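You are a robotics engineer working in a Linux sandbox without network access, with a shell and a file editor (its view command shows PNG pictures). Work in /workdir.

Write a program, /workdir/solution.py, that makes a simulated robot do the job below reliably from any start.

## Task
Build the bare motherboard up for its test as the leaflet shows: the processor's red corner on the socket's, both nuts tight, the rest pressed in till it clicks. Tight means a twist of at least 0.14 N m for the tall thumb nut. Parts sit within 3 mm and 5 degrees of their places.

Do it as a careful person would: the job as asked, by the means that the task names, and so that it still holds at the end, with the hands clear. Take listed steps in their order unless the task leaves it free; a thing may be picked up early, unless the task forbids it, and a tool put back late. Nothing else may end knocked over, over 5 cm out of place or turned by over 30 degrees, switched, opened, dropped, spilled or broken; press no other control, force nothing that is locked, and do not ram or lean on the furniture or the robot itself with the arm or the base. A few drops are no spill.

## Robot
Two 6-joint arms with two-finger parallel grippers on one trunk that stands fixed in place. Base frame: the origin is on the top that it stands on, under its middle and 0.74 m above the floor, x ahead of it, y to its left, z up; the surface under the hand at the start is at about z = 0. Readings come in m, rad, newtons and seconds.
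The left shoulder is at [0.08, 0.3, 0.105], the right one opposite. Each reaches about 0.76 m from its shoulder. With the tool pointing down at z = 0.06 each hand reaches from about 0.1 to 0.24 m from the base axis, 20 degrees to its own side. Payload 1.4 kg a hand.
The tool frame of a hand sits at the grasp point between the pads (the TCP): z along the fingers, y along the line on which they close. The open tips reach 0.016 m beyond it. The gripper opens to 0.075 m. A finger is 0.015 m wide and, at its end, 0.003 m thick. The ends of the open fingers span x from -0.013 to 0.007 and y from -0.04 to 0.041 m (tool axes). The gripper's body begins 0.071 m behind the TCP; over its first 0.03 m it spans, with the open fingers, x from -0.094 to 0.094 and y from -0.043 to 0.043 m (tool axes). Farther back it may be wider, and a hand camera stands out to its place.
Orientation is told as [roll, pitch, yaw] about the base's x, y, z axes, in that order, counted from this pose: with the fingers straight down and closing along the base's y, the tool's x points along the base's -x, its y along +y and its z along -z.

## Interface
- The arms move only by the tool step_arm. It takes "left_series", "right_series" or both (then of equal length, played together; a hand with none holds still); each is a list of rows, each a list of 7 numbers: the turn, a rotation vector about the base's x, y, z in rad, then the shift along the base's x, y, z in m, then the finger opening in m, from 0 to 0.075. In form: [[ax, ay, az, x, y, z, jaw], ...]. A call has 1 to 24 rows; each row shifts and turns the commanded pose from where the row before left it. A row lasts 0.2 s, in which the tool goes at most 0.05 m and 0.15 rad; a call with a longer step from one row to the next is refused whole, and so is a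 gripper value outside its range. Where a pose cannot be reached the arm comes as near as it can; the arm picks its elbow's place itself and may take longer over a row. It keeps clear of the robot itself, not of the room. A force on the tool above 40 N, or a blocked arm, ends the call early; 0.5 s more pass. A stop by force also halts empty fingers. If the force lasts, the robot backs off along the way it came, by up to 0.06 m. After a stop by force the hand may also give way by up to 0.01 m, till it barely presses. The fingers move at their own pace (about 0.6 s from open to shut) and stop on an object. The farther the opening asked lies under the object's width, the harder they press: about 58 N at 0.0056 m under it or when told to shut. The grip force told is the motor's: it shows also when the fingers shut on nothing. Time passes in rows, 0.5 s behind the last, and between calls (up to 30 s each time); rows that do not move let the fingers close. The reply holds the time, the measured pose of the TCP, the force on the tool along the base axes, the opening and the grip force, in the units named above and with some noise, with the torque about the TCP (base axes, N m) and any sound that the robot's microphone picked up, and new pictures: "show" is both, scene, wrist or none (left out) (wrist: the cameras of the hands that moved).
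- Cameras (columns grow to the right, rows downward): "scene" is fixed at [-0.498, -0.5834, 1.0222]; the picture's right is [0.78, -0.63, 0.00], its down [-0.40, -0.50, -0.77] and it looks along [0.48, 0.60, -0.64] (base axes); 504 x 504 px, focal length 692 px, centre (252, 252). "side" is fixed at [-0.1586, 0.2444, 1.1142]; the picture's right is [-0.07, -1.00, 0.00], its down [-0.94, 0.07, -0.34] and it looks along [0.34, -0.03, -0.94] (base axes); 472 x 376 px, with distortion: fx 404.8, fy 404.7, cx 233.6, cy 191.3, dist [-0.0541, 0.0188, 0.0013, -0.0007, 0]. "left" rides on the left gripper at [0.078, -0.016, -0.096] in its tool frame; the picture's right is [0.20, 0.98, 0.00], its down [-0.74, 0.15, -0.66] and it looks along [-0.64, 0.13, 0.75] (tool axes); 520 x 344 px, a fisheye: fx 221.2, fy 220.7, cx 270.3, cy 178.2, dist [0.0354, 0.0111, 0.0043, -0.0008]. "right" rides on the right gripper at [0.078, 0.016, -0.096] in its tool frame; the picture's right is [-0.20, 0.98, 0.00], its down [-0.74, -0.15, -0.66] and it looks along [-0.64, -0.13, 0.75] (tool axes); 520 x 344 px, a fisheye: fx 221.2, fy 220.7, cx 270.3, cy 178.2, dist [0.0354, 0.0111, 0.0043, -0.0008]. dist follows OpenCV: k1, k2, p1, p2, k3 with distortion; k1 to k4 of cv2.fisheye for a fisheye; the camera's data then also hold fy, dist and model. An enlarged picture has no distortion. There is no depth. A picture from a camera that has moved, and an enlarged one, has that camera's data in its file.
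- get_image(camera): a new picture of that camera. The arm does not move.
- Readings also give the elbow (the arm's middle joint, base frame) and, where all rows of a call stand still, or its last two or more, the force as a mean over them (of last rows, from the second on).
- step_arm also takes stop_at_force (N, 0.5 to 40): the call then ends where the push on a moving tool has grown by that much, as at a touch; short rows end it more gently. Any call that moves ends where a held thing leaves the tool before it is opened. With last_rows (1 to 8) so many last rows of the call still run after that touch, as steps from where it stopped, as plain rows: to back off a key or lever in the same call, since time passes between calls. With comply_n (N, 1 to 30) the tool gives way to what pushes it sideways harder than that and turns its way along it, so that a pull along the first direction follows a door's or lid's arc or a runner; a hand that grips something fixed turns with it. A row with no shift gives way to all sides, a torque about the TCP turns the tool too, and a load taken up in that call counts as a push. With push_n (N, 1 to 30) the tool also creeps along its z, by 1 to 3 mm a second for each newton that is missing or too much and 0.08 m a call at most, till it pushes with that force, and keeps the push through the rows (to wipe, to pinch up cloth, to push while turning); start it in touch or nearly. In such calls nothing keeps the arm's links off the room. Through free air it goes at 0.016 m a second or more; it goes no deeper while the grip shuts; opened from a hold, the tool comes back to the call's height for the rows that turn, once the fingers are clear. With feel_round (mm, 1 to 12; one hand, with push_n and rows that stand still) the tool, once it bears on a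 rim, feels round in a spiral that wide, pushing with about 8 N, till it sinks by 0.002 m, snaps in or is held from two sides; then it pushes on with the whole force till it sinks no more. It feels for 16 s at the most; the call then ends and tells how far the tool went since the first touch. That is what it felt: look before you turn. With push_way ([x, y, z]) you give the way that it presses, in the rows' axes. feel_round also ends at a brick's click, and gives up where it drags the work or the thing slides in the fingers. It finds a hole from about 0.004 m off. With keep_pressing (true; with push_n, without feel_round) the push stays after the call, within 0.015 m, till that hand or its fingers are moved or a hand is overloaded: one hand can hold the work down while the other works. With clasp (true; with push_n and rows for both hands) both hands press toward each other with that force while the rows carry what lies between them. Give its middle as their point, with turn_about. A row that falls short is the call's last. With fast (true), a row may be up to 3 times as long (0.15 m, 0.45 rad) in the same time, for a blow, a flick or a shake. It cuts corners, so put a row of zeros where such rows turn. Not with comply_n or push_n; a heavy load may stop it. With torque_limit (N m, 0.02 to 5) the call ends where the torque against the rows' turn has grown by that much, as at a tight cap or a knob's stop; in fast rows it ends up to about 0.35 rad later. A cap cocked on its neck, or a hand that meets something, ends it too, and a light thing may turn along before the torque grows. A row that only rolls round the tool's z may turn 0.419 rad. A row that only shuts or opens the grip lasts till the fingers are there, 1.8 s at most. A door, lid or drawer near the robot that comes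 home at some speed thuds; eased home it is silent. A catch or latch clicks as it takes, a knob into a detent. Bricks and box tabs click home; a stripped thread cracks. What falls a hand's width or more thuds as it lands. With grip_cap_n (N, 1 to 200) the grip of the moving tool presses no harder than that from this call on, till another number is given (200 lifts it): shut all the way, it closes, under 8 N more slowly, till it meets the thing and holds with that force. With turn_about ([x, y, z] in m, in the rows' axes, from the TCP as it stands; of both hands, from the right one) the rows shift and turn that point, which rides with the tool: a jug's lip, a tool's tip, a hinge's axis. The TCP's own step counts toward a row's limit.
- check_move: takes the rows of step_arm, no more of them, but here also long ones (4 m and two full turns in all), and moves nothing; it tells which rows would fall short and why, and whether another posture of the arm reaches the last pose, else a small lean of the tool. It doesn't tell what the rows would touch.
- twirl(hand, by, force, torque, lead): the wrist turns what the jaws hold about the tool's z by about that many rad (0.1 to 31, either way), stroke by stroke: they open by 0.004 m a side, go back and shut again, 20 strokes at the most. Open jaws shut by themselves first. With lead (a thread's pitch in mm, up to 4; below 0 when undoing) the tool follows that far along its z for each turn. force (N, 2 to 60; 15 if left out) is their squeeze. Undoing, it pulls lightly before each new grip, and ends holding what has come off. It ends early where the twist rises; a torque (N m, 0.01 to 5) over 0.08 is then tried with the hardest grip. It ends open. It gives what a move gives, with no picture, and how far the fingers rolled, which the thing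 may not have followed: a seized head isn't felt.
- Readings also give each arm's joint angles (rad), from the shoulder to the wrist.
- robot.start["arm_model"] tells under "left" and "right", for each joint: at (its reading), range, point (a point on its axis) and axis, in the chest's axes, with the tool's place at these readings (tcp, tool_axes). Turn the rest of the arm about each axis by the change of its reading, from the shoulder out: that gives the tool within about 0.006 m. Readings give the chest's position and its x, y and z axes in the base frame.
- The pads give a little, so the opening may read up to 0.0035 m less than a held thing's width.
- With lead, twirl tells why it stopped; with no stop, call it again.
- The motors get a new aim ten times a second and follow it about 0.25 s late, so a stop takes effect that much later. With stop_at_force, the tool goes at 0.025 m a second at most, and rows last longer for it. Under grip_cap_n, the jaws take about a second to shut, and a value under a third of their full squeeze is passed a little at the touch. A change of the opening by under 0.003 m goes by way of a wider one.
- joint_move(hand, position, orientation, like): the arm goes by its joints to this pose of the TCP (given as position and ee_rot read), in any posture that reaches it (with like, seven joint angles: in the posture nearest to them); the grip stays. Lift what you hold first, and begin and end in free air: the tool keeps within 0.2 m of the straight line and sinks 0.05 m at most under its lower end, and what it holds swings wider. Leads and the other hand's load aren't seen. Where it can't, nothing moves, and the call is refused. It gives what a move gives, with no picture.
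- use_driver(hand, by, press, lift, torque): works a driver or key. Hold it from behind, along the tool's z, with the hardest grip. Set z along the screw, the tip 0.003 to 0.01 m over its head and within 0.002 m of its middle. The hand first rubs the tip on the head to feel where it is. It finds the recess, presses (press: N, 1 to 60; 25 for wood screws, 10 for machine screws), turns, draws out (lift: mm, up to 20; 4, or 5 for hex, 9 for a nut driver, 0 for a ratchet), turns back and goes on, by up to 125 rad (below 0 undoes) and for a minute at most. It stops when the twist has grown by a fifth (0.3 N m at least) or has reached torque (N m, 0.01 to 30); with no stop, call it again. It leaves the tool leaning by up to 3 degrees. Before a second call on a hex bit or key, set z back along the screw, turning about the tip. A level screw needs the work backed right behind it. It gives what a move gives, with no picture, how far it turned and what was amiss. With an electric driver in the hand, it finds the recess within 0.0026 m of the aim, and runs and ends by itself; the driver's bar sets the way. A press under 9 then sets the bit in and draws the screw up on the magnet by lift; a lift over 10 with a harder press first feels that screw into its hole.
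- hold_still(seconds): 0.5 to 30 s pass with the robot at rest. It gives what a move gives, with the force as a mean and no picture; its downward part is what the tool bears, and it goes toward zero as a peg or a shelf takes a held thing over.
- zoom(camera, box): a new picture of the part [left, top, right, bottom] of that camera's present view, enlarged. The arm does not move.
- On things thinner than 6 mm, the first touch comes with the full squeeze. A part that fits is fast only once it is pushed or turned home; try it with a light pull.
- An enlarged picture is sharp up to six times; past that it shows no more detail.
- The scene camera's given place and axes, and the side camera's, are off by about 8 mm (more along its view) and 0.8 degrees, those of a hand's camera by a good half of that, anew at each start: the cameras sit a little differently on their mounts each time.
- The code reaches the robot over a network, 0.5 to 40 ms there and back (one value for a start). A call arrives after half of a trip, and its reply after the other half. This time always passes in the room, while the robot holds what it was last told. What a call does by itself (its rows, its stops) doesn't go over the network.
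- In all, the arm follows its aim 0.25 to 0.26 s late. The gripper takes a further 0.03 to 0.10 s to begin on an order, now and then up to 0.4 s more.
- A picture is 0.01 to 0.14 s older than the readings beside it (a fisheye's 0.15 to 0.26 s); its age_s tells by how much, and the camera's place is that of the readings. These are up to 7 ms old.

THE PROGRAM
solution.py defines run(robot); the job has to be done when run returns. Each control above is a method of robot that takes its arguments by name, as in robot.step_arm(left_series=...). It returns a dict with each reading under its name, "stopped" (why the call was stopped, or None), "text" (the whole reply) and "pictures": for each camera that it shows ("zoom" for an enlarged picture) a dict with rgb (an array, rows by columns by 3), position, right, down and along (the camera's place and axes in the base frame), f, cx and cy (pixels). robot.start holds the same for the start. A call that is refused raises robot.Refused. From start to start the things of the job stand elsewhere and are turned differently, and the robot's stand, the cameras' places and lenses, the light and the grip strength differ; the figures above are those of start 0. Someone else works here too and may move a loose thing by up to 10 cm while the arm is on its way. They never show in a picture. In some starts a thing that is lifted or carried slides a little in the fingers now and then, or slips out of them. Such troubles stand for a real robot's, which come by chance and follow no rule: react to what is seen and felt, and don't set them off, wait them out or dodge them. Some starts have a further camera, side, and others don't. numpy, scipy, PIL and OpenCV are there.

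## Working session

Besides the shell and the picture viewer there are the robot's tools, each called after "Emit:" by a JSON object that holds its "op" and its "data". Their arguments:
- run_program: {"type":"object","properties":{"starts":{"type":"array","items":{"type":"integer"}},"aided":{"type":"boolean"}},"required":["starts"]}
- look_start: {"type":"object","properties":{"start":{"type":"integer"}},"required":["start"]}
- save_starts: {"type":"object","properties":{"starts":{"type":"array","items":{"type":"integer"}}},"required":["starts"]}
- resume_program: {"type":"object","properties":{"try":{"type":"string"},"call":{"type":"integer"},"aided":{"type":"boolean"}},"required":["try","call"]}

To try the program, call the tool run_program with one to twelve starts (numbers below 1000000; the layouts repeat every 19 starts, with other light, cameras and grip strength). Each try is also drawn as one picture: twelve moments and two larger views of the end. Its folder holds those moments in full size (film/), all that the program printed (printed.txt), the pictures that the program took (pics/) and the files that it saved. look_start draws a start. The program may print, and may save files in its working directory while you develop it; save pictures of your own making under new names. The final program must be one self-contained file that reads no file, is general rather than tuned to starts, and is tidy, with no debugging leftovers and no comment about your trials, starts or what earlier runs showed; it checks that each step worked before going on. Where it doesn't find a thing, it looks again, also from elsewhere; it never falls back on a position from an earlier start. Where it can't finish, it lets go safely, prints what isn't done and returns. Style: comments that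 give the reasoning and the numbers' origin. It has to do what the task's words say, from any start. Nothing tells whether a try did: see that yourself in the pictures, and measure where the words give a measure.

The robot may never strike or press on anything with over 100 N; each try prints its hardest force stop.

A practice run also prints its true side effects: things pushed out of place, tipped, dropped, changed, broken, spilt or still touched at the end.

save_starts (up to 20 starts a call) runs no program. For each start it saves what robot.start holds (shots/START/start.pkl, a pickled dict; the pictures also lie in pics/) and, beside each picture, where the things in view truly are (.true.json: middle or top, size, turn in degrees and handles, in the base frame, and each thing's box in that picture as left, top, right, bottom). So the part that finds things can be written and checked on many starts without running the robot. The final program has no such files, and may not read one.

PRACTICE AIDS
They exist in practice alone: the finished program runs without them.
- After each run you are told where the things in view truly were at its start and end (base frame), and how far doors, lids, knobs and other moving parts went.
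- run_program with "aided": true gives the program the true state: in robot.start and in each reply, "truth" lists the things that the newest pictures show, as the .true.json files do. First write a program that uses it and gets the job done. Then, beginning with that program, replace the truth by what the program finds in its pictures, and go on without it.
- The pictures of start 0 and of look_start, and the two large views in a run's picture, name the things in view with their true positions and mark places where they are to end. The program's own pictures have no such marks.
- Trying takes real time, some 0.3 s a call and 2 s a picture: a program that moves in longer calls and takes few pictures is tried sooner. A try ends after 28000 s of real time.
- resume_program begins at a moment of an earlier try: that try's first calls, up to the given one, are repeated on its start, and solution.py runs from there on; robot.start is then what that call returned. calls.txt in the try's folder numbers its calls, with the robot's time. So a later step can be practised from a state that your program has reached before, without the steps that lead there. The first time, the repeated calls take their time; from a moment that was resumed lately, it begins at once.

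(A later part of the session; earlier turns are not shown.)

```bash
cd /workdir; cat src/l_plan.py
```

```text
from k_bench import *


# ---------------------------------------------------------------------------------------------
# Planning the grips that take a part from where it lies to its seat. Costs stand for risk: about
# 0.5 for a good grip, about 1 for a millimetre of clearance, 2.5 for a change of grip.
# ---------------------------------------------------------------------------------------------

STANDOFF = 30 * MM  # a hand comes and goes this far along its fingers
SLACK = 5 * MM      # and is opened this much wider than its grip
HOVER = 15 * MM     # a part comes and goes this far above where it meets its socket
REGRIP = 2.5


def backed(tool, by=STANDOFF):
    return tool @ pose(-by * Z)


def gap_cost(gap):
    return np.where(gap > -0.2 * MM, 1.5 / (np.maximum(gap / MM, -0.2) + 0.5), np.inf)


def posture_costs(arm, tools):
    """The postures for these tool poses, and a cost that grows near a joint's end or the guard."""
    q, room = arm.calibration.posture(tools)
    guard = guard_gap(arm.linkage, q)
    costs = 0.05 / np.maximum(room, 0.04) + np.exp((GUARD_STOP - guard) / (8 * MM))
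    return q, np.where((room > 0.04) & (guard > -5 * MM), costs, np.inf)


def visit(tool, lift):
    """The tool's poses as it comes to a grip and lifts the part."""
    return np.stack([backed(tool, share * STANDOFF) for share in (1, 0.6, 0.3, 0)] + [shifted(tool, lift * Z)], -3)


def permitted(arm, tool, lift=STANDOFF):
    """Whether the robot lets the hand visit this pose, and aim a little deeper to get there."""
    q = arm.calibration.posture(visit(backed(tool, -3 * MM), lift))[0]
    return guard_gap(arm.linkage, q).min() > 40 * MM or arm.allows([arm.RESTING, *q])


def reach_costs(bench, thing, frame, lift=STANDOFF):
    """For each arm and grip, the cost of getting the hand to the part at this pose, and both away."""
    tools, widths, _ = thing.kind.grips
    costs = np.full((2, len(tools)), np.inf)
    downward = np.flatnonzero((frame @ tools)[:, 2, 2] < -0.4)
    at = frame @ tools[downward]
    for arm, row in zip(bench.arms, costs):
        q, strain = posture_costs(arm, visit(at, lift))
        within = np.isfinite(strain).all(1)
        if within.any():
            grips = downward[within]
            bodies = bench.bodies(thing, *bench.arms) + bench.other(arm).bodies(arm.RESTING)
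            gaps = arm.clearance(q[within], widths[grips, None] + SLACK, bodies, 8 * MM).min(1)
            row[grips] = gap_cost(gaps) + strain[within].max(1) + 1 + at[within, 2, 2]
    return costs


@lru_cache(None)
def sharing_costs(kind):
    """For each two grips, the cost of having both hands on the part at once."""
    tools, widths, _ = kind.grips
    centres = hand_centres(tools, widths + SLACK)
    # Only the fingers are placed to the millimetre; the rest of the hands keep farther apart.
    radii = HAND_RADII + np.clip(-0.15 * HAND_BALLS[:, 2], 0, 12 * MM)
    gaps = np.full((len(tools),) * 2, -1.0)
    for k, (tool, width) in enumerate(zip(tools, widths)):
        apart = np.flatnonzero(tools[:k, :3, 2] @ tool[:3, 2] < 0.55)
        if len(apart):
            gaps[k, apart] = clearance(centres[apart], radii, hand_bodies(tool, width + SLACK), 8 * MM)
    return 2 * gap_cost(np.maximum(gaps, gaps.T) - 0.5 * MM)


def meeting_pose(bench, thing, grips):
    """A pose of the part in the air at which the left and the right hand can take these grips."""
    tools, widths, _ = thing.kind.grips
    random, count = bench.random, 4000
    places = apply(bench.base, random.uniform((0.17, -0.1, 0.13), (0.38, 0.1, 0.33), (count, 3)))
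    frames = pose(places, Rotation.random(count, random).as_matrix()) @ pose(-thing.shape.middle)
    strain = np.zeros(count)
    for arm, grip in zip(bench.arms, grips):
        for by in (0, 1.5 * STANDOFF):
            strain = np.maximum(strain, posture_costs(arm, backed(frames @ tools[grip], by))[1])
            frames, strain = frames[strain < 0.4], strain[strain < 0.4]
    bodies = bench.bodies(thing, *bench.arms)
    for frame in frames[np.argsort(strain)[:30]]:
        if all(arm.clearance(arm.posture(backed(frame @ tools[grip], by)), widths[grip], bodies, 25 * MM) >= 25 * MM
               for arm, grip in zip(bench.arms, grips) for by in (0, 1.5 * STANDOFF)):
            return frame
    return None


def room_around(bench, thing, frames):
    """How far the part would lie, at these poses, from other things and from the mat's edge."""
    points = apply(frames, thing.shape.edge_points[:30])
    outside = (np.abs(points - MAT.middle) - MAT.half)[..., :2].max(-1)
    bodies = [body for body in bench.bodies(thing, *bench.arms) if body[0] not in (MAT, TABLE)]
    return np.minimum(clearance(points, 0.0, bodies, 30 * MM), np.maximum(outside.min(-1), -outside.max(-1)))


def resting_poses(bench, thing):
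    """Where the part may be stood upright for a new grip: between the arms, or in front of one."""
    spots = np.array(list(itertools.product(np.arange(-220, 130, 15), np.arange(-310, 311, 15), [0]))) * MM
    spots[:, 2] = ground(spots)
    spots = spots[room_around(bench, thing, pose(spots)[:, None] @ SPINS).min(1) > 15 * MM]
    if not thing.kind.stands or not len(spots):
        return []
    wanted = apply(bench.base, np.array([(0.22, 0, 0), (0.25, 0.15, 0), (0.25, -0.15, 0)]))
    return [pose(spot) @ spin for spot in spots[np.unique(norm(spots - wanted[:, None]).argmin(1))] for spin in SPINS]


def lying_pose(arm, sides=SIDES):
    """An open, handy place for the load as it is held: upright if it stands, else on a broad side."""
    bench, thing, random, count = arm.bench, arm.load, arm.bench.random, 6000
    foot = apply(bench.base, arm.linkage.foot) * [1, 1, 0]
    places = random.uniform((-0.22, -0.33, 0), (0.15, 0.43, 0), (count, 3))
    frames = pose(places, rot(np.outer(random.uniform(0, 2 * np.pi, count), Z))) @ random.choice(sides, count)
    frames = grounded(thing.shape, frames @ pose(-thing.shape.middle), True)
    # Where the fingers reach below the part, it has that far to fall.
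    hand = hand_centres(frames @ inv(arm.hold), arm.width + SLACK)
    fall = np.maximum((ground(hand) + HAND_RADII + 0.5 * MM - hand[..., 2]).max(1), 0)
    frames = shifted(frames, fall[:, None] * Z)
    q, strain = posture_costs(arm, visit(frames @ inv(arm.hold), STANDOFF))
    height = apply(frames, thing.shape.middle)[:, 2] - ground(places)
    costs = (3 * strain.max(1) + fall / (2 * MM) + height / (8 * MM) - 2 * thing.kind.stands * frames[:, 2, 2]
             + ((norm(places - foot) - 0.26) / 0.12) ** 2 + 10 * gap_cost(room_around(bench, thing, frames) - 5 * MM))
    bodies = [body for body in bench.bodies(arm) if body[0] not in (MAT, TABLE)]
    for k in np.argsort(costs)[:np.isfinite(costs).sum()]:
        if arm.clearance(q[k], arm.width + SLACK, bodies, 8 * MM, True).min() >= 8 * MM:
            bench.log('lay', costs[k], frames[k, :3, 3] / MM, fall[k] / MM)
            return frames[k]
    raise Trouble('there is no room to put it down')


def bred_grip(arm, thing, guard):
    """A grip that will do to lift a part out of an awkward place, with about this guard gap: its
    cost, the arm, the tool's pose in the part's axes and an opening.

    Listed grips are thrown askew, and the best are bred further."""
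    bench, (tools, widths, own) = arm.bench, thing.kind.grips
    random, count, best = bench.random, 3000, (np.inf,)
    own = own + thing.shunned[bench.arms.index(arm)]
    bodies = bench.bodies(*bench.arms) + bench.other(arm).bodies(arm.RESTING)
    # The turns and shifts of the tool, and how much more or less than 10 mm it is opened too wide.
    most = np.array([0.5, 0.2, 0.45, 14 * MM, 1 * MM, 5 * MM, 7 * MM])
    depths = np.arange(3, 15, 1.5)
    probes = np.array([(0, -way * inward, 16 - depth)
                       for way in (1, -1) for inward in (0.5, 3) for depth in depths]) * MM
    grips = random.choice(np.argsort((thing.pose @ tools)[:, 2, 2])[:len(tools) // 3], count)
    skews = random.uniform(-1, 1, (count, 7))
    for size in (0.4, 0.3, 0.2, 0.15, 0):
        at = tools[grips] @ nudged(PAD, (skews * most)[:, :6]) @ inv(PAD)
        spans = widths[grips] / dot(at[:, :3, 1], tools[grips, :3, 1])
        openings = np.minimum(spans + 10 * MM + skews[:, 6] * most[6], WIDEST)
        points = apply(at, probes - spans[:, None, None] * np.sign(probes) * Y / 2).reshape(-1, 3)
        bitten = thing.shape.gaps(points, np.full(len(points), 1 * MM), 0.0).reshape(count, 2, 2, -1) < 0
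        bite = (bitten * depths).max((2, 3)).min(1)
        q, strain = posture_costs(arm, visit(thing.pose @ at, HOVER))
        strain += np.maximum(guard - guard_gap(arm.linkage, q), 0) / (2 * MM)
        costs = own[grips] + strain.max(1) + 6 / (bite + 0.001) + skews[:, 0] ** 2 + skews[:, 2] ** 2
        kept = np.flatnonzero(costs < 100)[:500]
        if not len(kept):
            break
        gaps = np.full(count, -np.inf)
        gaps[kept] = arm.clearance(q[kept, :4], openings[kept, None], bodies, 5 * MM).min(1)
        costs += gap_cost(np.maximum(gaps, 0)) + 3 * np.maximum(-gaps / MM, 0)
        for k in np.argsort(costs)[:12]:
            if gaps[k] > -0.5 * MM and costs[k] < best[0] and permitted(arm, thing.pose @ at[k], HOVER):
                best = costs[k], arm, at[k], openings[k]
                note = grips[k], gaps[k] / MM, bite[k], skews[k], strain[k].max(), guard_gap(arm.linkage, q[k]).min() / MM  # DEV
        parents = random.choice(np.argsort(costs)[:min(len(kept), 25)], count)
        grips, skews = grips[parents], np.clip(skews[parents] + size * random.normal(size=(count, 7)), -1, 1)
    bench.log('rough', best[0], arm.side, *(note if len(best) > 1 else ()))
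    return best


def rough_grip(bench, thing):
    """The best bred grip that the robot permits, sought ever farther from the robot's body."""
    for guard in (10, 20, 25, 30, 40):
        _, *grip = min((bred_grip(arm, thing, guard * MM) for arm in bench.arms), key=lambda bred: bred[0])
        if grip:
            return grip
    raise Trouble('no hand gets at it')


Step = namedtuple('Step', 'how arm grip pose')


def plan_grips(bench, thing, seat):
    """The cheapest chain of steps that ends in the seat, if any, each with the part's pose in it.

    It begins with the grip of the hand that holds the part, if one does."""
    kind, holder = thing.kind, bench.holder(thing)
    tools, _, own = kind.grips
    own = own + thing.shunned
    if holder:
        first = np.full(own.shape, np.inf)
        shift, turn = gap_between(tools, inv(holder.hold))
        first[bench.arms.index(holder), np.argmin(shift + 0.03 * turn)] = 0
    else:
        first = reach_costs(bench, thing, thing.pose)
    goals, lift = shifted(seat @ kind.turns, kind.drop * Z), kind.entry - kind.drop + HOVER
    lasts = np.array([reach_costs(bench, thing, goal, lift) for goal in goals])
    # A part goes in best from straight above its middle.
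    lasts += 3 * (1 + tools[:, 2, 2]) + norm((tools @ PAD)[:, :2, 3]) / 0.04
    rests, resting, sharing = None, np.full((1, *own.shape), np.inf), np.full((len(tools),) * 2, np.inf)
    meetings = {}

    def allowed(costs, side, grip, frame, lift=STANDOFF):
        """Asks the robot about a grip, and strikes it from the costs if it is refused."""
        if not permitted(bench.arms[side], frame @ tools[grip], lift):
            bench.log('refused', side, grip)
            costs[side, grip] = np.inf
        return np.isfinite(costs[side, grip])

    for _ in range(150):
        if rests is None and (first + own + lasts.min(0)).min() > 2 * REGRIP:
            rests, sharing = resting_poses(bench, thing), sharing_costs(kind).copy()
            resting = np.array([reach_costs(bench, thing, rest) for rest in rests] + [resting[0]])
        # ahead[k] is the cost from each grip on, with k changes of grip at the most.
        ahead = [own + lasts.min(0)]
        for _ in range(3):
            handed = np.array([(sharing + ahead[-1][1]).min(1), (sharing.T + ahead[-1][0]).min(1)])
            rested = (resting + (resting + ahead[-1]).min((1, 2), keepdims=True)).min(0)
            ahead.append(np.minimum(ahead[0], own + REGRIP + np.minimum(handed, rested)))
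        total = first + ahead.pop()
        if not np.isfinite(total.min()):
            break
        side, grip = np.unravel_index(np.argmin(total), total.shape)
        chain = [] if holder else [Step('pick', bench.arms[side], grip, thing.pose)]
        sound = holder or allowed(first, side, grip, thing.pose)
        while ahead and sound:
            later = ahead.pop()
            handed = (sharing.T if side else sharing)[grip] + later[1 - side]
            rested = resting[:, side, grip, None, None] + resting + later
            if lasts[:, side, grip].min() <= REGRIP + min(handed.min(), rested.min()):
                break
            if rested.min() < handed.min():
                rest, *taken = np.unravel_index(np.argmin(rested), rested.shape)
                sound = all(allowed(resting[rest], *each, rests[rest]) for each in ((side, grip), taken))
                side, grip = taken
                chain.append(Step('rest', bench.arms[side], grip, rests[rest]))
                continue
            pair = (np.argmin(handed), grip) if side else (grip, np.argmin(handed))
            if pair not in meetings:
                meetings[pair] = meeting_pose(bench, thing, pair)
            sound = meetings[pair] is not None
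            if not sound:
                left, right = (gap_between(tools, tools[k])[1] < 0.1 for k in pair)
                sharing[np.ix_(left, right)] = np.inf
            side, grip = 1 - side, pair[1 - side]
            chain.append(Step('hand', bench.arms[side], grip, meetings[pair]))
        turn = np.argmin(lasts[:, side, grip])
        if sound and allowed(lasts[turn], side, grip, goals[turn], lift):
            bench.log('plan', thing.name, total.min(), [(s.how, s.arm.side, int(s.grip)) for s in chain])
            return chain + [Step('seat', bench.arms[side], grip, seat @ kind.turns[turn])]
    bench.log('NO PLAN', np.isfinite(first).sum(1), np.isfinite(lasts.min(0)).sum(1))
    return []
```

```bash
cd /workdir; cat src/k_bench.py
```

```text
from j_arm import *


# ---------------------------------------------------------------------------------------------
# The bench: the robot, and what is known of the things on the table
# ---------------------------------------------------------------------------------------------

class Thing:
    """One part: its pose and that pose's covariance, where known. `shunned` is an added cost of
    each arm's grips that went wrong, `tries` how often it was tried since it was laid in the open,
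    and `pressed` whether it has been felt or heard to go home."""

    def __init__(self, kind):
        self.kind, self.shape, self.name = kind, kind.shape, kind.name
        self.pose = self.doubt = None
        self.shunned, self.tries, self.pressed = np.zeros((2, 1)), 0, False

    @property
    def middle(self):
        return apply(self.pose, self.shape.middle)

    def points(self, reach=0.0):
        return around(apply(self.pose, self.shape.edge_points[:40]), reach)


class Bench:
    """`base` is the robot's base frame in the world, `clicks` how many have been heard so far, and
    `unseen` the room that the arms keep out of while a part may be anywhere."""

    def __init__(self, robot):
        self.robot, self.random = robot, np.random.default_rng(0)
        self.arms = [Arm(self, side) for side in ('left', 'right')]
        self.things = [Thing(kind) for kind in KINDS for _ in kind.seats]
        self.base, self.still, self.clicks = np.eye(4), True, 0
        self.unseen = [(UNSEEN, np.eye(4))]
        self.log = getattr(robot, 'log', None)  # DEV

    def other(self, arm):
        return self.arms[arm is self.arms[0]]

    def holder(self, thing):
        return next((arm for arm in self.arms if arm.load is thing), None)

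    def call(self, control, **arguments):
        reply = getattr(self.robot, control)(**arguments)
        for arm in self.arms:
            arm.note(reply)
            if arm.load:
                arm.load.pose = arm.tool @ arm.hold
        self.still = control == 'hold_still'
        self.clicks += bool(re.search('heard:.*(snap|click)', reply['text']))
        return reply

    def wait(self):
        """A hand's picture is a quarter of a second old, so the arm must have stood that long."""
        if not self.still:
            self.call('hold_still', seconds=0.5)

    def zoom(self, camera, first, last):
        """The enlarged picture between two corners, in pixels from the camera's centre."""
        lens = self.robot.start['pictures'][camera]
        centre, size = np.array([lens['cx'], lens['cy']]), np.array(lens['rgb'].shape[1::-1])
        half = np.clip((last - first) / 2, size[0] / 16, size / 2)
        middle = np.clip(centre + (first + last) / 2, half, size - half)
        box = [int(edge) for edge in np.r_[middle - half, middle + half]]
        return self.robot.zoom(camera=camera, box=box)['pictures']['zoom']

    def bodies(self, *without):
        """The (shape, pose) of everything known, but for these things, and these arms with their loads."""
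        without += tuple(arm.load for arm in self.arms if arm in without)
        bodies = STATION + [(MAST, self.base)]
        for arm in self.arms:
            bodies.append((FOOT, self.base @ pose(arm.linkage.foot)))
            bodies += [] if arm in without else arm.bodies(arm.q)
        return bodies + [(thing.shape, thing.pose) for thing in self.things
                         if thing.pose is not None and thing not in without]

    def find_board(self):
        """Sets the world frame roughly, by the colours in the first picture that shows the board."""
        best = np.eye(4), 0.0
        for camera in (None, 'scene', 'left', 'right'):
            picture = self.zoom(camera, -170, 170) if camera else self.robot.start['pictures']['scene']
            best = max(best, board_by_colour(View(picture, camera_pose(picture), None)), key=lambda find: find[1])
            if best[1] > 0.35:
                break
        if best[1] < 0.15:
            raise Trouble('no camera shows the board')
        self.base = inv(best[0])
        for arm in self.arms:
            arm.calibration.told_base = self.base
            arm.tool = arm.calibration.tool(arm.q)

    def calibrate(self, arm):
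        """Looks at the board from one side after another, till the arm's errors are known."""
        corners, eyes, sights = BOARD.edge_points[:60], [], arm.calibration.sights
        self.other(arm).park()
        for _ in range(18):
            q = arm.viewpoint(corners, 0.23, eyes)[0]
            if q is None:
                continue
            arm.travel(q)
            view = arm.view(corners if sights else around(corners, 0.05))
            eyes.append(view.eye)
            found = anchor(view, 40 if len(sights) > 2 else 300)
            if not found and not sights:
                rough = board_by_colour(view)[0]
                view.camera = inv(rough) @ view.camera
                found = norm(rough[:3, 3]) < 0.1 and anchor(view, 300)
            self.log('sight', arm.side, found, view=view, thing=(BOARD, np.eye(4)))
            if found:
                arm.learn_from(view)
            if len(sights) >= 10:
                return
        raise Trouble('the %s hand does not see the board well' % arm.side)

    def place_stand(self):
        """The readings are true in the first postures, so the hands' places then give the stand's."""
        read, true = (np.array([getattr(arm, model).tool(arm.first_q)[:3, 3] * [1, 1, 0] for arm in self.arms])
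                      for model in ('linkage', 'calibration'))
        a, b = read[0] - read[1], true[0] - true[1]
        turn = rot(Z * np.arctan2(np.cross(a, b)[2], a @ b))
        self.base = pose(true.mean(0) - turn @ read.mean(0), turn)

    def places(self, arm):
        """Points over the free table that are nearer to this arm than to the other."""
        places = np.array(list(itertools.product(np.arange(-270, 241, 30), np.arange(-420, 461, 30), [20]))) * MM
        fixed = [body for body in self.bodies(*self.arms) if body[0] in (SURROUNDINGS, MAST, FOOT)]
        places = places[clearance(places[:, None], 0.0, fixed) > 0]
        places[covers(BOARD, places), 2] += PCB_TOP * MM
        own, other = (norm(places - apply(self.base, a.linkage.foot)) for a in (arm, self.other(arm)))
        return places[own < other]

    def survey(self, arm, places):
        """Views in which each of these places shows from two sides, at a millimetre a pixel."""
        wanted, views, shown = np.ones(len(places)), [], []
        patches = norm(places[:, None] - places) < 0.13
        while (patches @ wanted).max(initial=0) > 3:
            gains = patches @ wanted
            patch = patches[np.argmax(np.sqrt(gains) - 10 * norm(places - arm.tool[:3, 3]) - 99 * (gains <= 3))]
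            patch = patch & (wanted > 0.1 * wanted[patch].max())
            earlier = [view.eye for view, mask in zip(views, shown) if mask[patch].mean() > 0.3]
            self.other(arm).park()
            q = arm.viewpoint(places[patch], 0.27, earlier)[0]
            wanted[patch] *= 0.6
            if q is None:
                continue
            arm.travel(q)
            view = arm.view(around(places[patch], 0.08))
            mask = (view.holds(view.pixels(places), 20) & ~view.blocked(places)
                    & (norm(places - view.eye) < 1.3 * MM * view.f))
            wanted[mask] *= np.where(patch, 0.33, 0.2)[mask]
            views.append(view)
            shown.append(mask)
            self.log('survey', arm.side, patch.sum(), mask.sum(), view.f, view=view)
        return views

    def search(self, things, middle=np.zeros(3), reach=np.inf):
        """Surveys the table this far round a point, and seeks these things in the views."""
        for arm in self.arms:
            arm.park()
        for thing in things:
            thing.pose = None
        self.unseen, evidence = [(UNSEEN, np.eye(4))], []
        for arm in self.arms:
            places = self.places(arm)
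            evidence += map(Evidence, self.survey(arm, places[norm((places - middle)[:, :2]) < reach]))
        self.unseen = []

        def accept(thing, sighting, least):
            self.log('found', thing.name, sighting.quality, sighting.merit, at=(thing, sighting.pose))
            if sighting.quality > least:
                thing.pose, thing.doubt = sighting.pose, sighting.doubt
                for each in evidence:
                    each.pass_over(thing.shape, thing.pose)

        for thing in things:
            for place in thing.kind.holders:
                if thing.pose is None and all(norm(frame[:3, 3] - place) > 0.01 for _, frame in self.bodies()):
                    accept(thing, best_of(sight(evidence, thing.shape, guess, spread(0.02, 0.7 * MM))
                                          for guess in pose(place) @ SPINS[::2]), 0.6)
        # A small part can look like a bit of a large one, and the white button like many things.
        for thing in sorted(things, key=lambda thing: (thing.kind is BUTTON, -looks(thing.shape)[3].mean())):
            if thing.pose is None and evidence:
                accept(thing, seek(evidence, thing.kind, self.random), 0.5)

    def close_views(self, thing):
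        """Close views of a thing, from one side after another: first two, then three, then four."""
        evidence = []
        for _ in range(4):
            eyes = [each.view.eye for each in evidence]
            choices = [arm.viewpoint(thing.points(), 0.12 + thing.shape.radius, eyes, [thing], 45 * DEG) + (arm,)
                       for arm in self.arms]
            q, _, arm = min(choices, key=lambda choice: choice[1])
            if q is None:
                continue
            self.other(arm).park()
            arm.travel(q)
            view = arm.view(around(thing.middle, 1.2 * thing.shape.radius + 20 * MM), thing)
            if covers(BOARD, thing.middle):
                wide = arm.view(around(thing.middle, 0.09))
                if anchor(wide):
                    view.camera, view.doubt = wide.camera, wide.doubt
            evidence.append(Evidence(view))
            if len(evidence) > 1:
                yield evidence

    def inspect(self, thing):
        """Measures a loose thing from near by. Tells whether it is there."""
        sighting, evidence = Sighting(), []
        for evidence in self.close_views(thing):
            sighting = seek(evidence, thing.kind, self.random, thing.pose)
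            if not 0.45 < sighting.quality < 0.75:
                break
        for each in evidence:  # DEV
            self.log('inspect', thing.name, sighting.quality, sighting.merit, at=(thing, sighting.pose), view=each.view)
        if sighting.quality > 0.55:
            thing.pose, thing.doubt = sighting.pose, sighting.doubt
        return sighting.quality > 0.55

    def locate(self, thing):
        """Finds a loose thing where it was, or as far off as someone may have moved it, or anywhere."""
        last = None if thing.pose is None else thing.middle
        if last is not None and self.inspect(thing):
            return
        for area in ([] if last is None else [(last, 0.15)]) + [(), ()]:
            self.search([thing], *area)
            if thing.pose is not None and self.inspect(thing):
                return
        raise Trouble('it is nowhere to be seen')
```

```bash
cd /workdir; cat src/j_arm.py; cat src/b_kinematics.py | sed -n 1,90p
```

```text
from i_search import *


# ---------------------------------------------------------------------------------------------
# Moving an arm and looking with its camera
# ---------------------------------------------------------------------------------------------

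class Trouble(Exception):
    """A step did not work. What was in hand is made safe, and the step is begun anew."""


class Stuck(Exception):
    """The robot cannot go on without doing harm."""


class Arm:
    """An arm of the bench.

    `aim` and `read` are its commanded and read tool poses in the base frame, `tool` the true one
    in the world. `load` is the thing in its fingers and `hold` that thing's pose in the tool as
    last measured; `grasp` is that pose and `width` the opening as they were when the fingers shut."""

    # Drawn back and high, out of the way of the cameras and of the other arm.
    RESTING = np.array([0, -0.45, 1.5, 1.35, 0, 0])
    # About how far (m) a radian of each joint moves the farthest part of the hand.
    LEVERS = np.array([0.45, 0.45, 0.35, 0.25, 0.2, 0.14])
    # The joints' stiffness (N m per rad), from the torques read while pressing.
    STIFFNESS = np.array([80, 80, 80, 10, 10, 10])
    # What the calibration leaves unexplained, at the tool.
    WOBBLE = spread(0.0015, 0.35 * MM)
    # The joints that move the hand across the arm's plane, and those that move it within.
    GROUPS = np.array([(1, 0, 0, 0, 1, 1), (0, 1, 1, 1, 0, 0)])

    def __init__(self, bench, side):
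        start = bench.robot.start
        self.bench, self.side, self.lens = bench, side, start['pictures'][side]
        self.linkage = Linkage(start['arm_model'][side], np.array(start['chest position']))
        eye = inv(read_pose(start, side)) @ camera_pose(self.lens)
        self.calibration = Calibration(self.linkage, eye)
        self.first_q = self.linkage.solve(read_pose(start, side))[0]
        self.q, self.came = self.first_q, 0.0
        self.note(start)
        self.aim, self.jaw = self.read, self.opening
        self.load = self.hold = self.grasp = self.width = None

    def note(self, reply):
        self.read, self.opening = read_pose(reply, self.side), reply[self.side + '_opening']
        self.twist = reply[self.side + '_torque'][2]
        q = self.linkage.solve(self.read)[0]
        self.came = np.clip(self.came + (q[0] - self.q[0]) / 0.003, -1, 1)
        self.q, self.tool = q, self.calibration.tool(q, self.came)

    def skeleton(self, q):
        """The linkage's skeleton as it truly is in the world."""
        tool, joints = self.linkage.skeleton(q + self.calibration.joint_errors(q))
        base = self.calibration.base()
        return base @ tool @ self.calibration.hand(), apply(base, joints)

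    def bodies(self, q):
        """The arm as something that is in the way: its links, then fingers, palm and wrist."""
        tool, joints = self.skeleton(q)
        links = [(shape, pose(joints[k], facing(joints[k + 1] - joints[k])))
                 for k, shape in ((0, LINK), (2, LINK), (4, MOTOR))]
        return links + hand_bodies(tool, self.opening)

    def clearance(self, q, opening, bodies, most=10 * MM, loaded=False):
        """The least distance of the arm in these postures from the bodies and from itself."""
        tool, joints = self.skeleton(q)
        centres, radii, outer = hand_centres(tool, opening), HAND_RADII, np.mod(OUTER_BALLS, len(HAND_RADII))
        if loaded and self.load:
            points = self.load.shape.edge_points[:150]
            centres = np.concatenate([centres, apply(tool @ self.hold, points)], -2)
            radii, outer = np.r_[radii, np.zeros(len(points))], np.r_[outer, len(radii) + np.arange(30)]
        links = LINK_BALLS @ joints
        own = norm(centres[..., outer, None, :] - links[..., None, :7, :]).min(-1) - radii[outer]
        # The links' places and shapes are known less well than the hand's.
        radii = np.r_[radii, [LINK_RADIUS + 12 * MM] * len(LINK_BALLS)]
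        others = clearance(np.concatenate([centres, links], -2), radii, bodies, most)
        return np.minimum(own.min(-1) - LINK_RADIUS, others)

    def rows(self, aims):
        """The rows that lead through these aims, with the fingers told to be at `jaw`."""
        aims = np.array([self.aim, *aims])
        aims[:, :3, 3] = aims[:, :3, 3].round(4)  # as the robot does; else its roundings would add up
        return {self.side + '_series': [[*map(float, step), float(np.clip(self.jaw, 0, WIDEST))]
                                        for step in step_between(aims[:-1], aims[1:])]}

    def play(self, aims, **options):
        for first in range(0, len(aims), 24):
            some = aims[first:first + 24]
            reply = self.bench.call('step_arm', **self.rows(some), **options)
            # After a stop or a row that fell short, the next rows count from where the hand got to.
            self.aim = self.read if reply['stopped'] or 'out of reach' in reply['text'] else some[-1]
            if reply['stopped']:
                raise Trouble(reply['stopped'])

    def aims_through(self, postures):
        """Aims along straight joint moves, in steps a tenth short of the limits of a row."""
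        aims = []
        for start, end in zip([self.linkage.solve(self.aim)[0], *postures], postures):
            for count in itertools.count(1):
                tools = self.linkage.tool(np.linspace(start, end, count + 1))
                shift, turn = gap_between(tools[:-1], tools[1:])
                if shift.max() < 0.045 and turn.max() < 0.135:
                    break
            # A short last row lets the lagging arm catch up before it turns a corner.
            aims += [*tools[1:-1], self.linkage.tool(end + (start - end) * 0.2 / count), tools[-1]]
        return np.array(aims)

    def allows(self, postures):
        """Whether the robot would let the arm go this way. It is asked only where that is in doubt."""
        aims = self.aims_through(postures)
        if guard_gap(self.linkage, self.linkage.solve(aims)[0]).min() > 40 * MM:
            return True
        try:
            reply = self.bench.robot.check_move(**self.rows(aims[::-1 - len(aims) // 24][::-1]))
        except self.bench.robot.Refused:
            return False
        return 'fall short' not in reply['text']

    def slide(self, aim, pace=15 * MM, rest=0):
        """Moves the aim along a straight line at this pace a row, and rests there for some rows."""
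        step = step_between(self.aim, aim)
        count = int(max(norm(step[3:]) / pace, norm(step[:3]) / 0.1)) + 1
        self.play([*nudged(self.aim, np.outer(np.arange(count) + 1, step / count))] + [aim] * rest)

    def route(self, goal, margin, guard):
        """Postures that lead to the goal by this margin clear of everything and with this guard gap,
        or with less near tight ends.

        Two trees of straight moves grow from the ends, toward random postures, till they meet."""
        bodies, ends = self.bench.bodies(self) + self.bench.unseen, np.array([self.q, goal])
        opening = self.opening if self.load else max(self.opening, self.jaw)

        def freedom(q):
            return np.c_[self.clearance(q, opening, bodies, margin, True) / margin, guard_gap(self.linkage, q) / guard]

        tight = freedom(ends) - 1 * MM / margin

        def advance(a, b):
            q = np.linspace(a, b, int(np.abs(a - b) @ self.LEVERS / margin) + 2)
            away = norm((q[:, None] - ends) * self.LEVERS)[..., None]
            wanted = np.minimum((tight + 0.1 * away / margin).min(1), 1)
            for first in range(0, len(q), 12):
                free = (freedom(q[first:first + 12]) >= wanted[first:first + 12]).all(1)
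                if not free.all():
                    return q[max(first + np.argmin(free) - 2, 0)]
            return b

        if advance(self.q, goal) is goal:
            return [goal]
        random, trees = self.bench.random, [[[self.q]], [[goal]]]
        for tree in trees:
            lifted, room = self.calibration.posture(shifted(self.calibration.tool(tree[0][0]), 0.05 * Z))
            tree += [tree[0] + [advance(tree[0][0], lifted)]] if room > 0.02 else []
        for wild in np.linspace(0.2, 1.2, 100):
            via = self.q + random.uniform(-0.1, 1.1) * (goal - self.q)
            via[1:5] += random.uniform(0.1, 2.5 * wild) * (self.RESTING - via)[1:5] / (1 + wild)
            via = np.clip(via + random.normal(size=6) * 0.3 * wild ** 2,
                          self.linkage.low + 0.1, self.linkage.high - 0.1)
            for tree in trees:
                nearest = min(tree, key=lambda path: norm((path[-1] - via) * self.LEVERS) * random.uniform(1, 2))
                tree.append(nearest + [advance(nearest[-1], via)])
            if all(tree[-1][-1] is via for tree in trees):
                path, short = trees[0][-1] + trees[1][-1][-2::-1], [0]
                while short[-1] < len(path) - 1:
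                    short.append(next(k for k in range(len(path) - 1, 0, -1)
                                      if k == short[-1] + 1 or advance(path[short[-1]], path[k]) is path[k]))
                return [path[k] for k in short[1:]]
        return None

    def way_to(self, goal):
        """The widest route that the robot allows, or else one that it will follow as near as it can."""
        ways = []
        for margin, guard in ((15, 25), (15, 45), (7, 25), (7, 45), (4, 15)):
            way = self.route(goal, margin * MM, guard * MM)
            if way and self.allows(way):
                return way
            ways += [way] if way else []
        self.bench.log('NO ALLOWED WAY', len(ways), self.q * 1e3, goal * 1e3)
        if not ways:
            raise Trouble('the %s arm finds no free way' % self.side)
        return ways[0]

    def travel(self, goal):
        """Goes to a posture by a free way. Friction leaves a joint up to 0.03 rad short."""
        for allowed in (0.03, 0.05, 0.05):
            if np.abs(goal - self.q).max() > allowed:
                self.play(self.aims_through(self.way_to(goal)))
                # Rows only add to the commanded pose, so what is known of it is kept true by where
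                # the hand comes to rest in free air.
                share = 1.0 if np.abs(goal - self.q).max() > 0.05 else 0.12
                self.aim = nudged(self.aim, share * step_between(self.aim, self.read))
        if np.abs(goal - self.q).max() > 0.1:
            raise Trouble('the %s arm did not get where it was sent' % self.side)

    def park(self):
        self.travel(self.RESTING)

    def posture(self, tool):
        q, room = self.calibration.posture(tool)
        if room < -0.05:
            raise Trouble('out of the %s arm\'s reach' % self.side)
        return q

    def glide(self, tool, pace=15 * MM):
        """A straight move to a near pose."""
        self.slide(self.linkage.tool(self.posture(tool)), pace)

    def shift(self, by, pace=15 * MM):
        """Moves the aim as it stands, corrections and all, along a vector of the world."""
        here, there = self.linkage.tool(self.calibration.posture(shifted(self.tool, np.outer((0, 1), by)))[0])
        self.slide(nudged(self.aim, step_between(here, there)), pace)

    def settle(self, tool, sideways, upright, angle, point=TIP * Z):
        """Glides to a pose and corrects till a point of the tool is that near (mm). Tells if it is.

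        The joints stick and slip by some thousandths of a radian, so each correction is a new
        throw: joints that are about right are left alone, and the demands ease a little each time."""
        def miss(at):
            off = (apply(at, point) - apply(tool, point)) / MM
            return np.max([norm(off[..., :2]) / sideways, np.abs(off[..., 2]) / upright,
                           gap_between(at, tool)[1] / angle], 0)

        self.glide(tool, 8 * MM)
        wanted = aimed = self.posture(tool)
        for tries in range(20):
            if miss(self.tool) < 1 + tries / 10:
                return True
            errors = (wanted - self.calibration.posture(self.tool)[0]) * self.GROUPS
            shares = miss(self.calibration.tool(wanted - errors))
            aimed = aimed + errors[shares >= min(0.6, shares.max())].sum(0)
            if norm((aimed - wanted) * self.LEVERS) > 12 * MM:
                break
            self.slide(self.linkage.tool(aimed))
        self.bench.log('UNSETTLED', tries, step_between(tool, self.tool) / MM)
        self.glide(tool)
        return False

    def leaning(self, tool, point, force):
        """The aim with which a point of the tool, held at this pose, presses with this force alone.

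        The wrist is far softer than the rest, so an aim that is merely too deep would tip the hand."""
        q = self.posture(tool)
        read, points, axes = self.linkage.chain(q)
        torques = force @ np.cross(axes, apply(read, point) - points).T
        return self.linkage.tool(q + torques / self.STIFFNESS)

    def set_jaw(self, jaw, **options):
        self.jaw = jaw
        self.play([self.aim] * 2, **options)

    def view(self, points, *sought):
        """An enlarged picture that takes in these points."""
        self.bench.wait()
        camera = self.tool @ self.calibration.eye
        local = apply(inv(camera), points)
        flat = np.clip(local[:, :2] / np.maximum(local[:, 2:], 0.01), -1.1, 1.1)
        corners = np.array(list(itertools.product(*zip(flat.min(0), flat.max(0)))))
        angle = np.arctan(norm(corners))[:, None]
        bent = unit(corners) * angle * (1 + self.lens['dist'][0] * angle ** 2) * self.lens['f']
        # The enlarged picture spans the box's corners, so the innermost of them bound the box.
        left, top, right, bottom = bent[:2, 0].max(), bent[::2, 1].max(), bent[2:, 0].min(), bent[1::2, 1].min()
        picture = self.bench.zoom(self.side, np.array([left, top]), np.array([right, bottom]))
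        doubt = (self.calibration.camera_covariance(self.q, self.came)
                 + carried(self.WOBBLE, camera[:3, 3] - self.tool[:3, 3]))
        blockers = self.bench.bodies(self, *sought) + self.bodies(self.q)[:1] + hand_bodies(self.tool, self.opening)[:2]
        if self.load and self.load not in sought:
            blockers.append((self.load.shape, self.load.pose))
        return View(picture, camera, doubt, blockers)

    def viewpoint(self, points, distance, earlier=(), sought=(), slope=55 * DEG):
        """The best posture from which to see these points, and its cost.

        Best is near to the present posture, about that far off, unlike the earlier eyes, and at
        about that slope: from straight above, flat faces glare."""
        random, count, target = self.bench.random, 4000, points.mean(0)
        out = target - apply(self.bench.base, self.linkage.foot)
        angles = random.normal(size=(3, count, 1)) * [[[0.5]], [[0.4]], [[1.3]]]
        turns = (rot(Z * np.arctan2(out[1], out[0])) @ rot(Y * (angles[0] - 0.25)) @ rot(X * angles[1])
                 @ rot(Z * angles[2]) @ np.diag([-1.0, 1, -1]))
        # The camera sees past its own fingertips from 0.25 rad above its axis on.
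        rays = unit(random.uniform((-0.3, -0.65, 1), (0.3, -0.4, 1), (count, 3)))
        far = np.exp(random.uniform(-0.4, 1.1, count) * random.random(count))
        ahead = apply(self.calibration.eye, rays * (distance * far)[:, None])
        tools = pose(target - np.einsum('nij,nj->ni', turns, ahead), turns)
        q, room = self.calibration.posture(tools)
        eyes = apply(tools, self.calibration.eye[:3, 3])
        ways = unit(eyes - target)
        costs = (1.5 * norm((q - self.q) * self.LEVERS) + 2 * np.abs(np.log(far))
                 + 4 * (np.arcsin(ways[:, 2]) - slope) ** 2)
        costs[(room < 0.1) | (guard_gap(self.linkage, q) < 35 * MM)] = np.inf
        for eye in earlier:
            costs += 2 * np.exp(-(norm(ways - unit(eye - target)) / 0.5) ** 2)
        best = np.argsort(costs)[:min(np.isfinite(costs).sum(), 150)]
        bodies = self.bench.bodies(self) + self.bench.unseen
        gaps = self.clearance(q[best], max(self.opening, self.jaw), bodies, 20 * MM, True)
        best = best[gaps >= 20 * MM][:20]
        if not len(best):
            return None, np.inf
        blockers = self.bench.bodies(self, *sought)
        costs = costs[best] + [4 * hidden(points, eye, blockers).mean() for eye in eyes[best]]
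        return q[best[np.argmin(costs)]], costs.min()

    def learn_from(self, view):
        """Improves the calibration by an anchored view. Gives the board's pose as the arm then has it."""
        doubt = view.doubt + carried(self.WOBBLE, view.eye - self.tool[:3, 3])
        self.calibration.sights.append((self.q, self.came, view.camera, whitener(doubt)))
        self.calibration.learn()
        self.tool = self.calibration.tool(self.q, self.came)
        return self.tool @ self.calibration.eye @ inv(view.camera)

    def snagged(self):
        """Whether a vivid colour, like the laundry's, fills most of the picture round a fingertip."""
        tips = apply(self.tool, np.outer((1, -1), Y * self.opening / 2) + TIP * Z)
        view = self.view(around(tips, 20 * MM))
        vivid = norm(tones_of(view.smooth)[..., 1:] - TONES[COLOURS.index('black'), 1:3]) > 0.25
        pixels = np.stack(np.indices(vivid.shape)[::-1], -1)
        return any(vivid[norm(pixels - view.pixels(tip)) < 10 * MM * view.f / norm(tip - view.eye)].mean() > 0.6
                   for tip in tips)

    def find_fingers(self):
        """Sets the camera's place on the hand by a look at the fingers, wide and nearly shut."""
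        eye = self.calibration.eye
        views = []
        for jaw in (WIDEST, 20 * MM):
            self.set_jaw(jaw)
            shape = hand_bodies(self.tool, self.opening)[0][0]
            view = self.view(apply(self.tool, around(shape.corners[shape.corners[:, 2] > -0.02], 10 * MM)))
            view.camera, view.blockers = eye, [(PALM, np.eye(4))]
            views.append((view, shape))
        frame, doubt = np.eye(4), carried(spread(0.003, 5 * MM), -eye[:3, 3])
        for view, shape in views:
            frame, doubt, quality = fit_edges(view, shape, frame, 2 * doubt, 300)
        if quality > 0.4:
            self.calibration.eye = inv(frame) @ eye
        return quality > 0.4
from a_geometry import *


# ---------------------------------------------------------------------------------------------
# Kinematics
# ---------------------------------------------------------------------------------------------

class Linkage:
    """One arm: a yaw joint, three pitch joints in an upright plane, a side swing and a roll.

    All lengths, signs and ranges are taken from the robot's own arm model. Postures are six
    angles with the same signs for both arms; zero swing means fingers in the arm's plane."""

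    JOINTS = [0, 1, 3, 4, 5, 6]  # the third of the seven reported joints does not move

    def __init__(self, model, chest):
        points = np.array(model['point'])[self.JOINTS] + chest
        axes = np.array(model['axis'])[self.JOINTS]
        tool = pose(np.array(model['tcp']) + chest, np.array(model['tool_axes']).T)
        wrist = points[4] + axes[4] * dot(points[5] - points[4], axes[4])
        self.foot = np.array([*points[0, :2], points[1, 2]])
        self.reach_out = norm(points[1] - self.foot)
        self.lengths = norm(np.diff([points[1], points[2], points[3], wrist], axis=0))
        self.wrist = apply(inv(tool), wrist) * [1, 0, 1]
        here = self.solve(tool)[0]
        self.signs = np.sign(dot(self.chain(here)[2], axes))
        self.zero = np.array(model['at'])[self.JOINTS] - self.signs * here
        ends = (np.array(model['range'])[self.JOINTS].T - self.zero) * self.signs
        self.low, self.high = ends.min(0), ends.max(0)
        # A straight elbow and a swing of a right angle are singular, so they count as ends too.
        self.low[2], self.low[4], self.high[4] = 0.25, -1.4, 1.4

    def chain(self, q):
        """Tool pose, and a point on and the direction of each joint's axis."""
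        q = np.asarray(q, float)
        out = np.stack([np.cos(q[..., 0]), np.sin(q[..., 0]), 0 * q[..., 0]], -1)
        side = np.cross(Z, out)
        points = [self.foot + 0 * out, self.foot + self.reach_out * out]
        pitches = np.cumsum(q[..., 1:4], axis=-1)
        for k, length in enumerate(self.lengths):
            link = np.sin(pitches[..., k, None]) * out + np.cos(pitches[..., k, None]) * Z
            points.append(points[-1] + length * link)
        swing_axis = np.cross(side, link)
        swing, roll = q[..., 4, None], q[..., 5, None]
        z = np.cos(swing) * link - np.sin(swing) * side
        x = np.cos(roll) * swing_axis + np.sin(roll) * np.cross(z, swing_axis)
        turn = np.stack([x, np.cross(z, x), z], -1)
        tool = pose(points[-1] - turn @ self.wrist, turn)
        axes = [Z + 0 * out, side, side, side, swing_axis, z]
        return tool, np.stack(points + [points[-1]], -2), np.stack(axes, -2)

    def tool(self, q):
        return self.chain(q)[0]

    def skeleton(self, q):
        """The tool's pose, and shoulder, elbow, the forearm's two ends and the swing motor's."""
        tool, points, axes = self.chain(q)
        shoulder, elbow, pitch, wrist = (points[..., k, :] for k in (1, 2, 3, 4))
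        crook = elbow + 0.06 * np.cross(unit(pitch - elbow), axes[..., 2, :])
        return tool, np.stack([shoulder, elbow, crook, pitch, wrist - 0.065 * axes[..., 4, :], wrist], -2)

    def solve(self, tool):
        """The elbow-up posture of a tool pose, with the wrist outward, and whether there is one."""
        wrist = apply(tool, self.wrist) - self.foot
        yaw = np.arctan2(wrist[..., 1], wrist[..., 0])
        out = unit(wrist * [1, 1, 0])
        side = np.cross(Z, out)
        x, z = tool[..., :3, 0], tool[..., :3, 2]
        upper, fore, last = self.lengths
        swing_axis = unit(np.cross(side, z))
        link = np.cross(swing_axis, side)
        span = wrist - last * link - self.reach_out * out
        cosine = (dot(span, span) - upper ** 2 - fore ** 2) / (2 * upper * fore)
        elbow = np.arccos(np.clip(cosine, -1, 1))
        shoulder = (np.arctan2(dot(span, out), span[..., 2])
                    - np.arctan2(fore * np.sin(elbow), upper + fore * np.cos(elbow)))
        pitch = wrap(np.arctan2(dot(link, out), link[..., 2]) - shoulder - elbow)
        swing = np.arctan2(-dot(z, side), dot(z, link))
        roll = np.arctan2(dot(x, np.cross(z, swing_axis)), dot(x, swing_axis))
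        return np.stack([yaw, shoulder, elbow, pitch, swing, roll], -1), np.abs(cosine) < 1

    def room(self, q):
        """How far the joint nearest to its end is from it."""
        return np.minimum(q - self.low, self.high - q).min(-1)


def read_pose(reading, side):
    """The tool pose in a reply; its angles count from fingers down, closing along y."""
    turn = Rotation.from_euler('xyz', reading[side + '_ee_rot']).as_matrix()
    return pose(reading[side + '_position'], turn @ np.diag([-1.0, 1, -1]))
```

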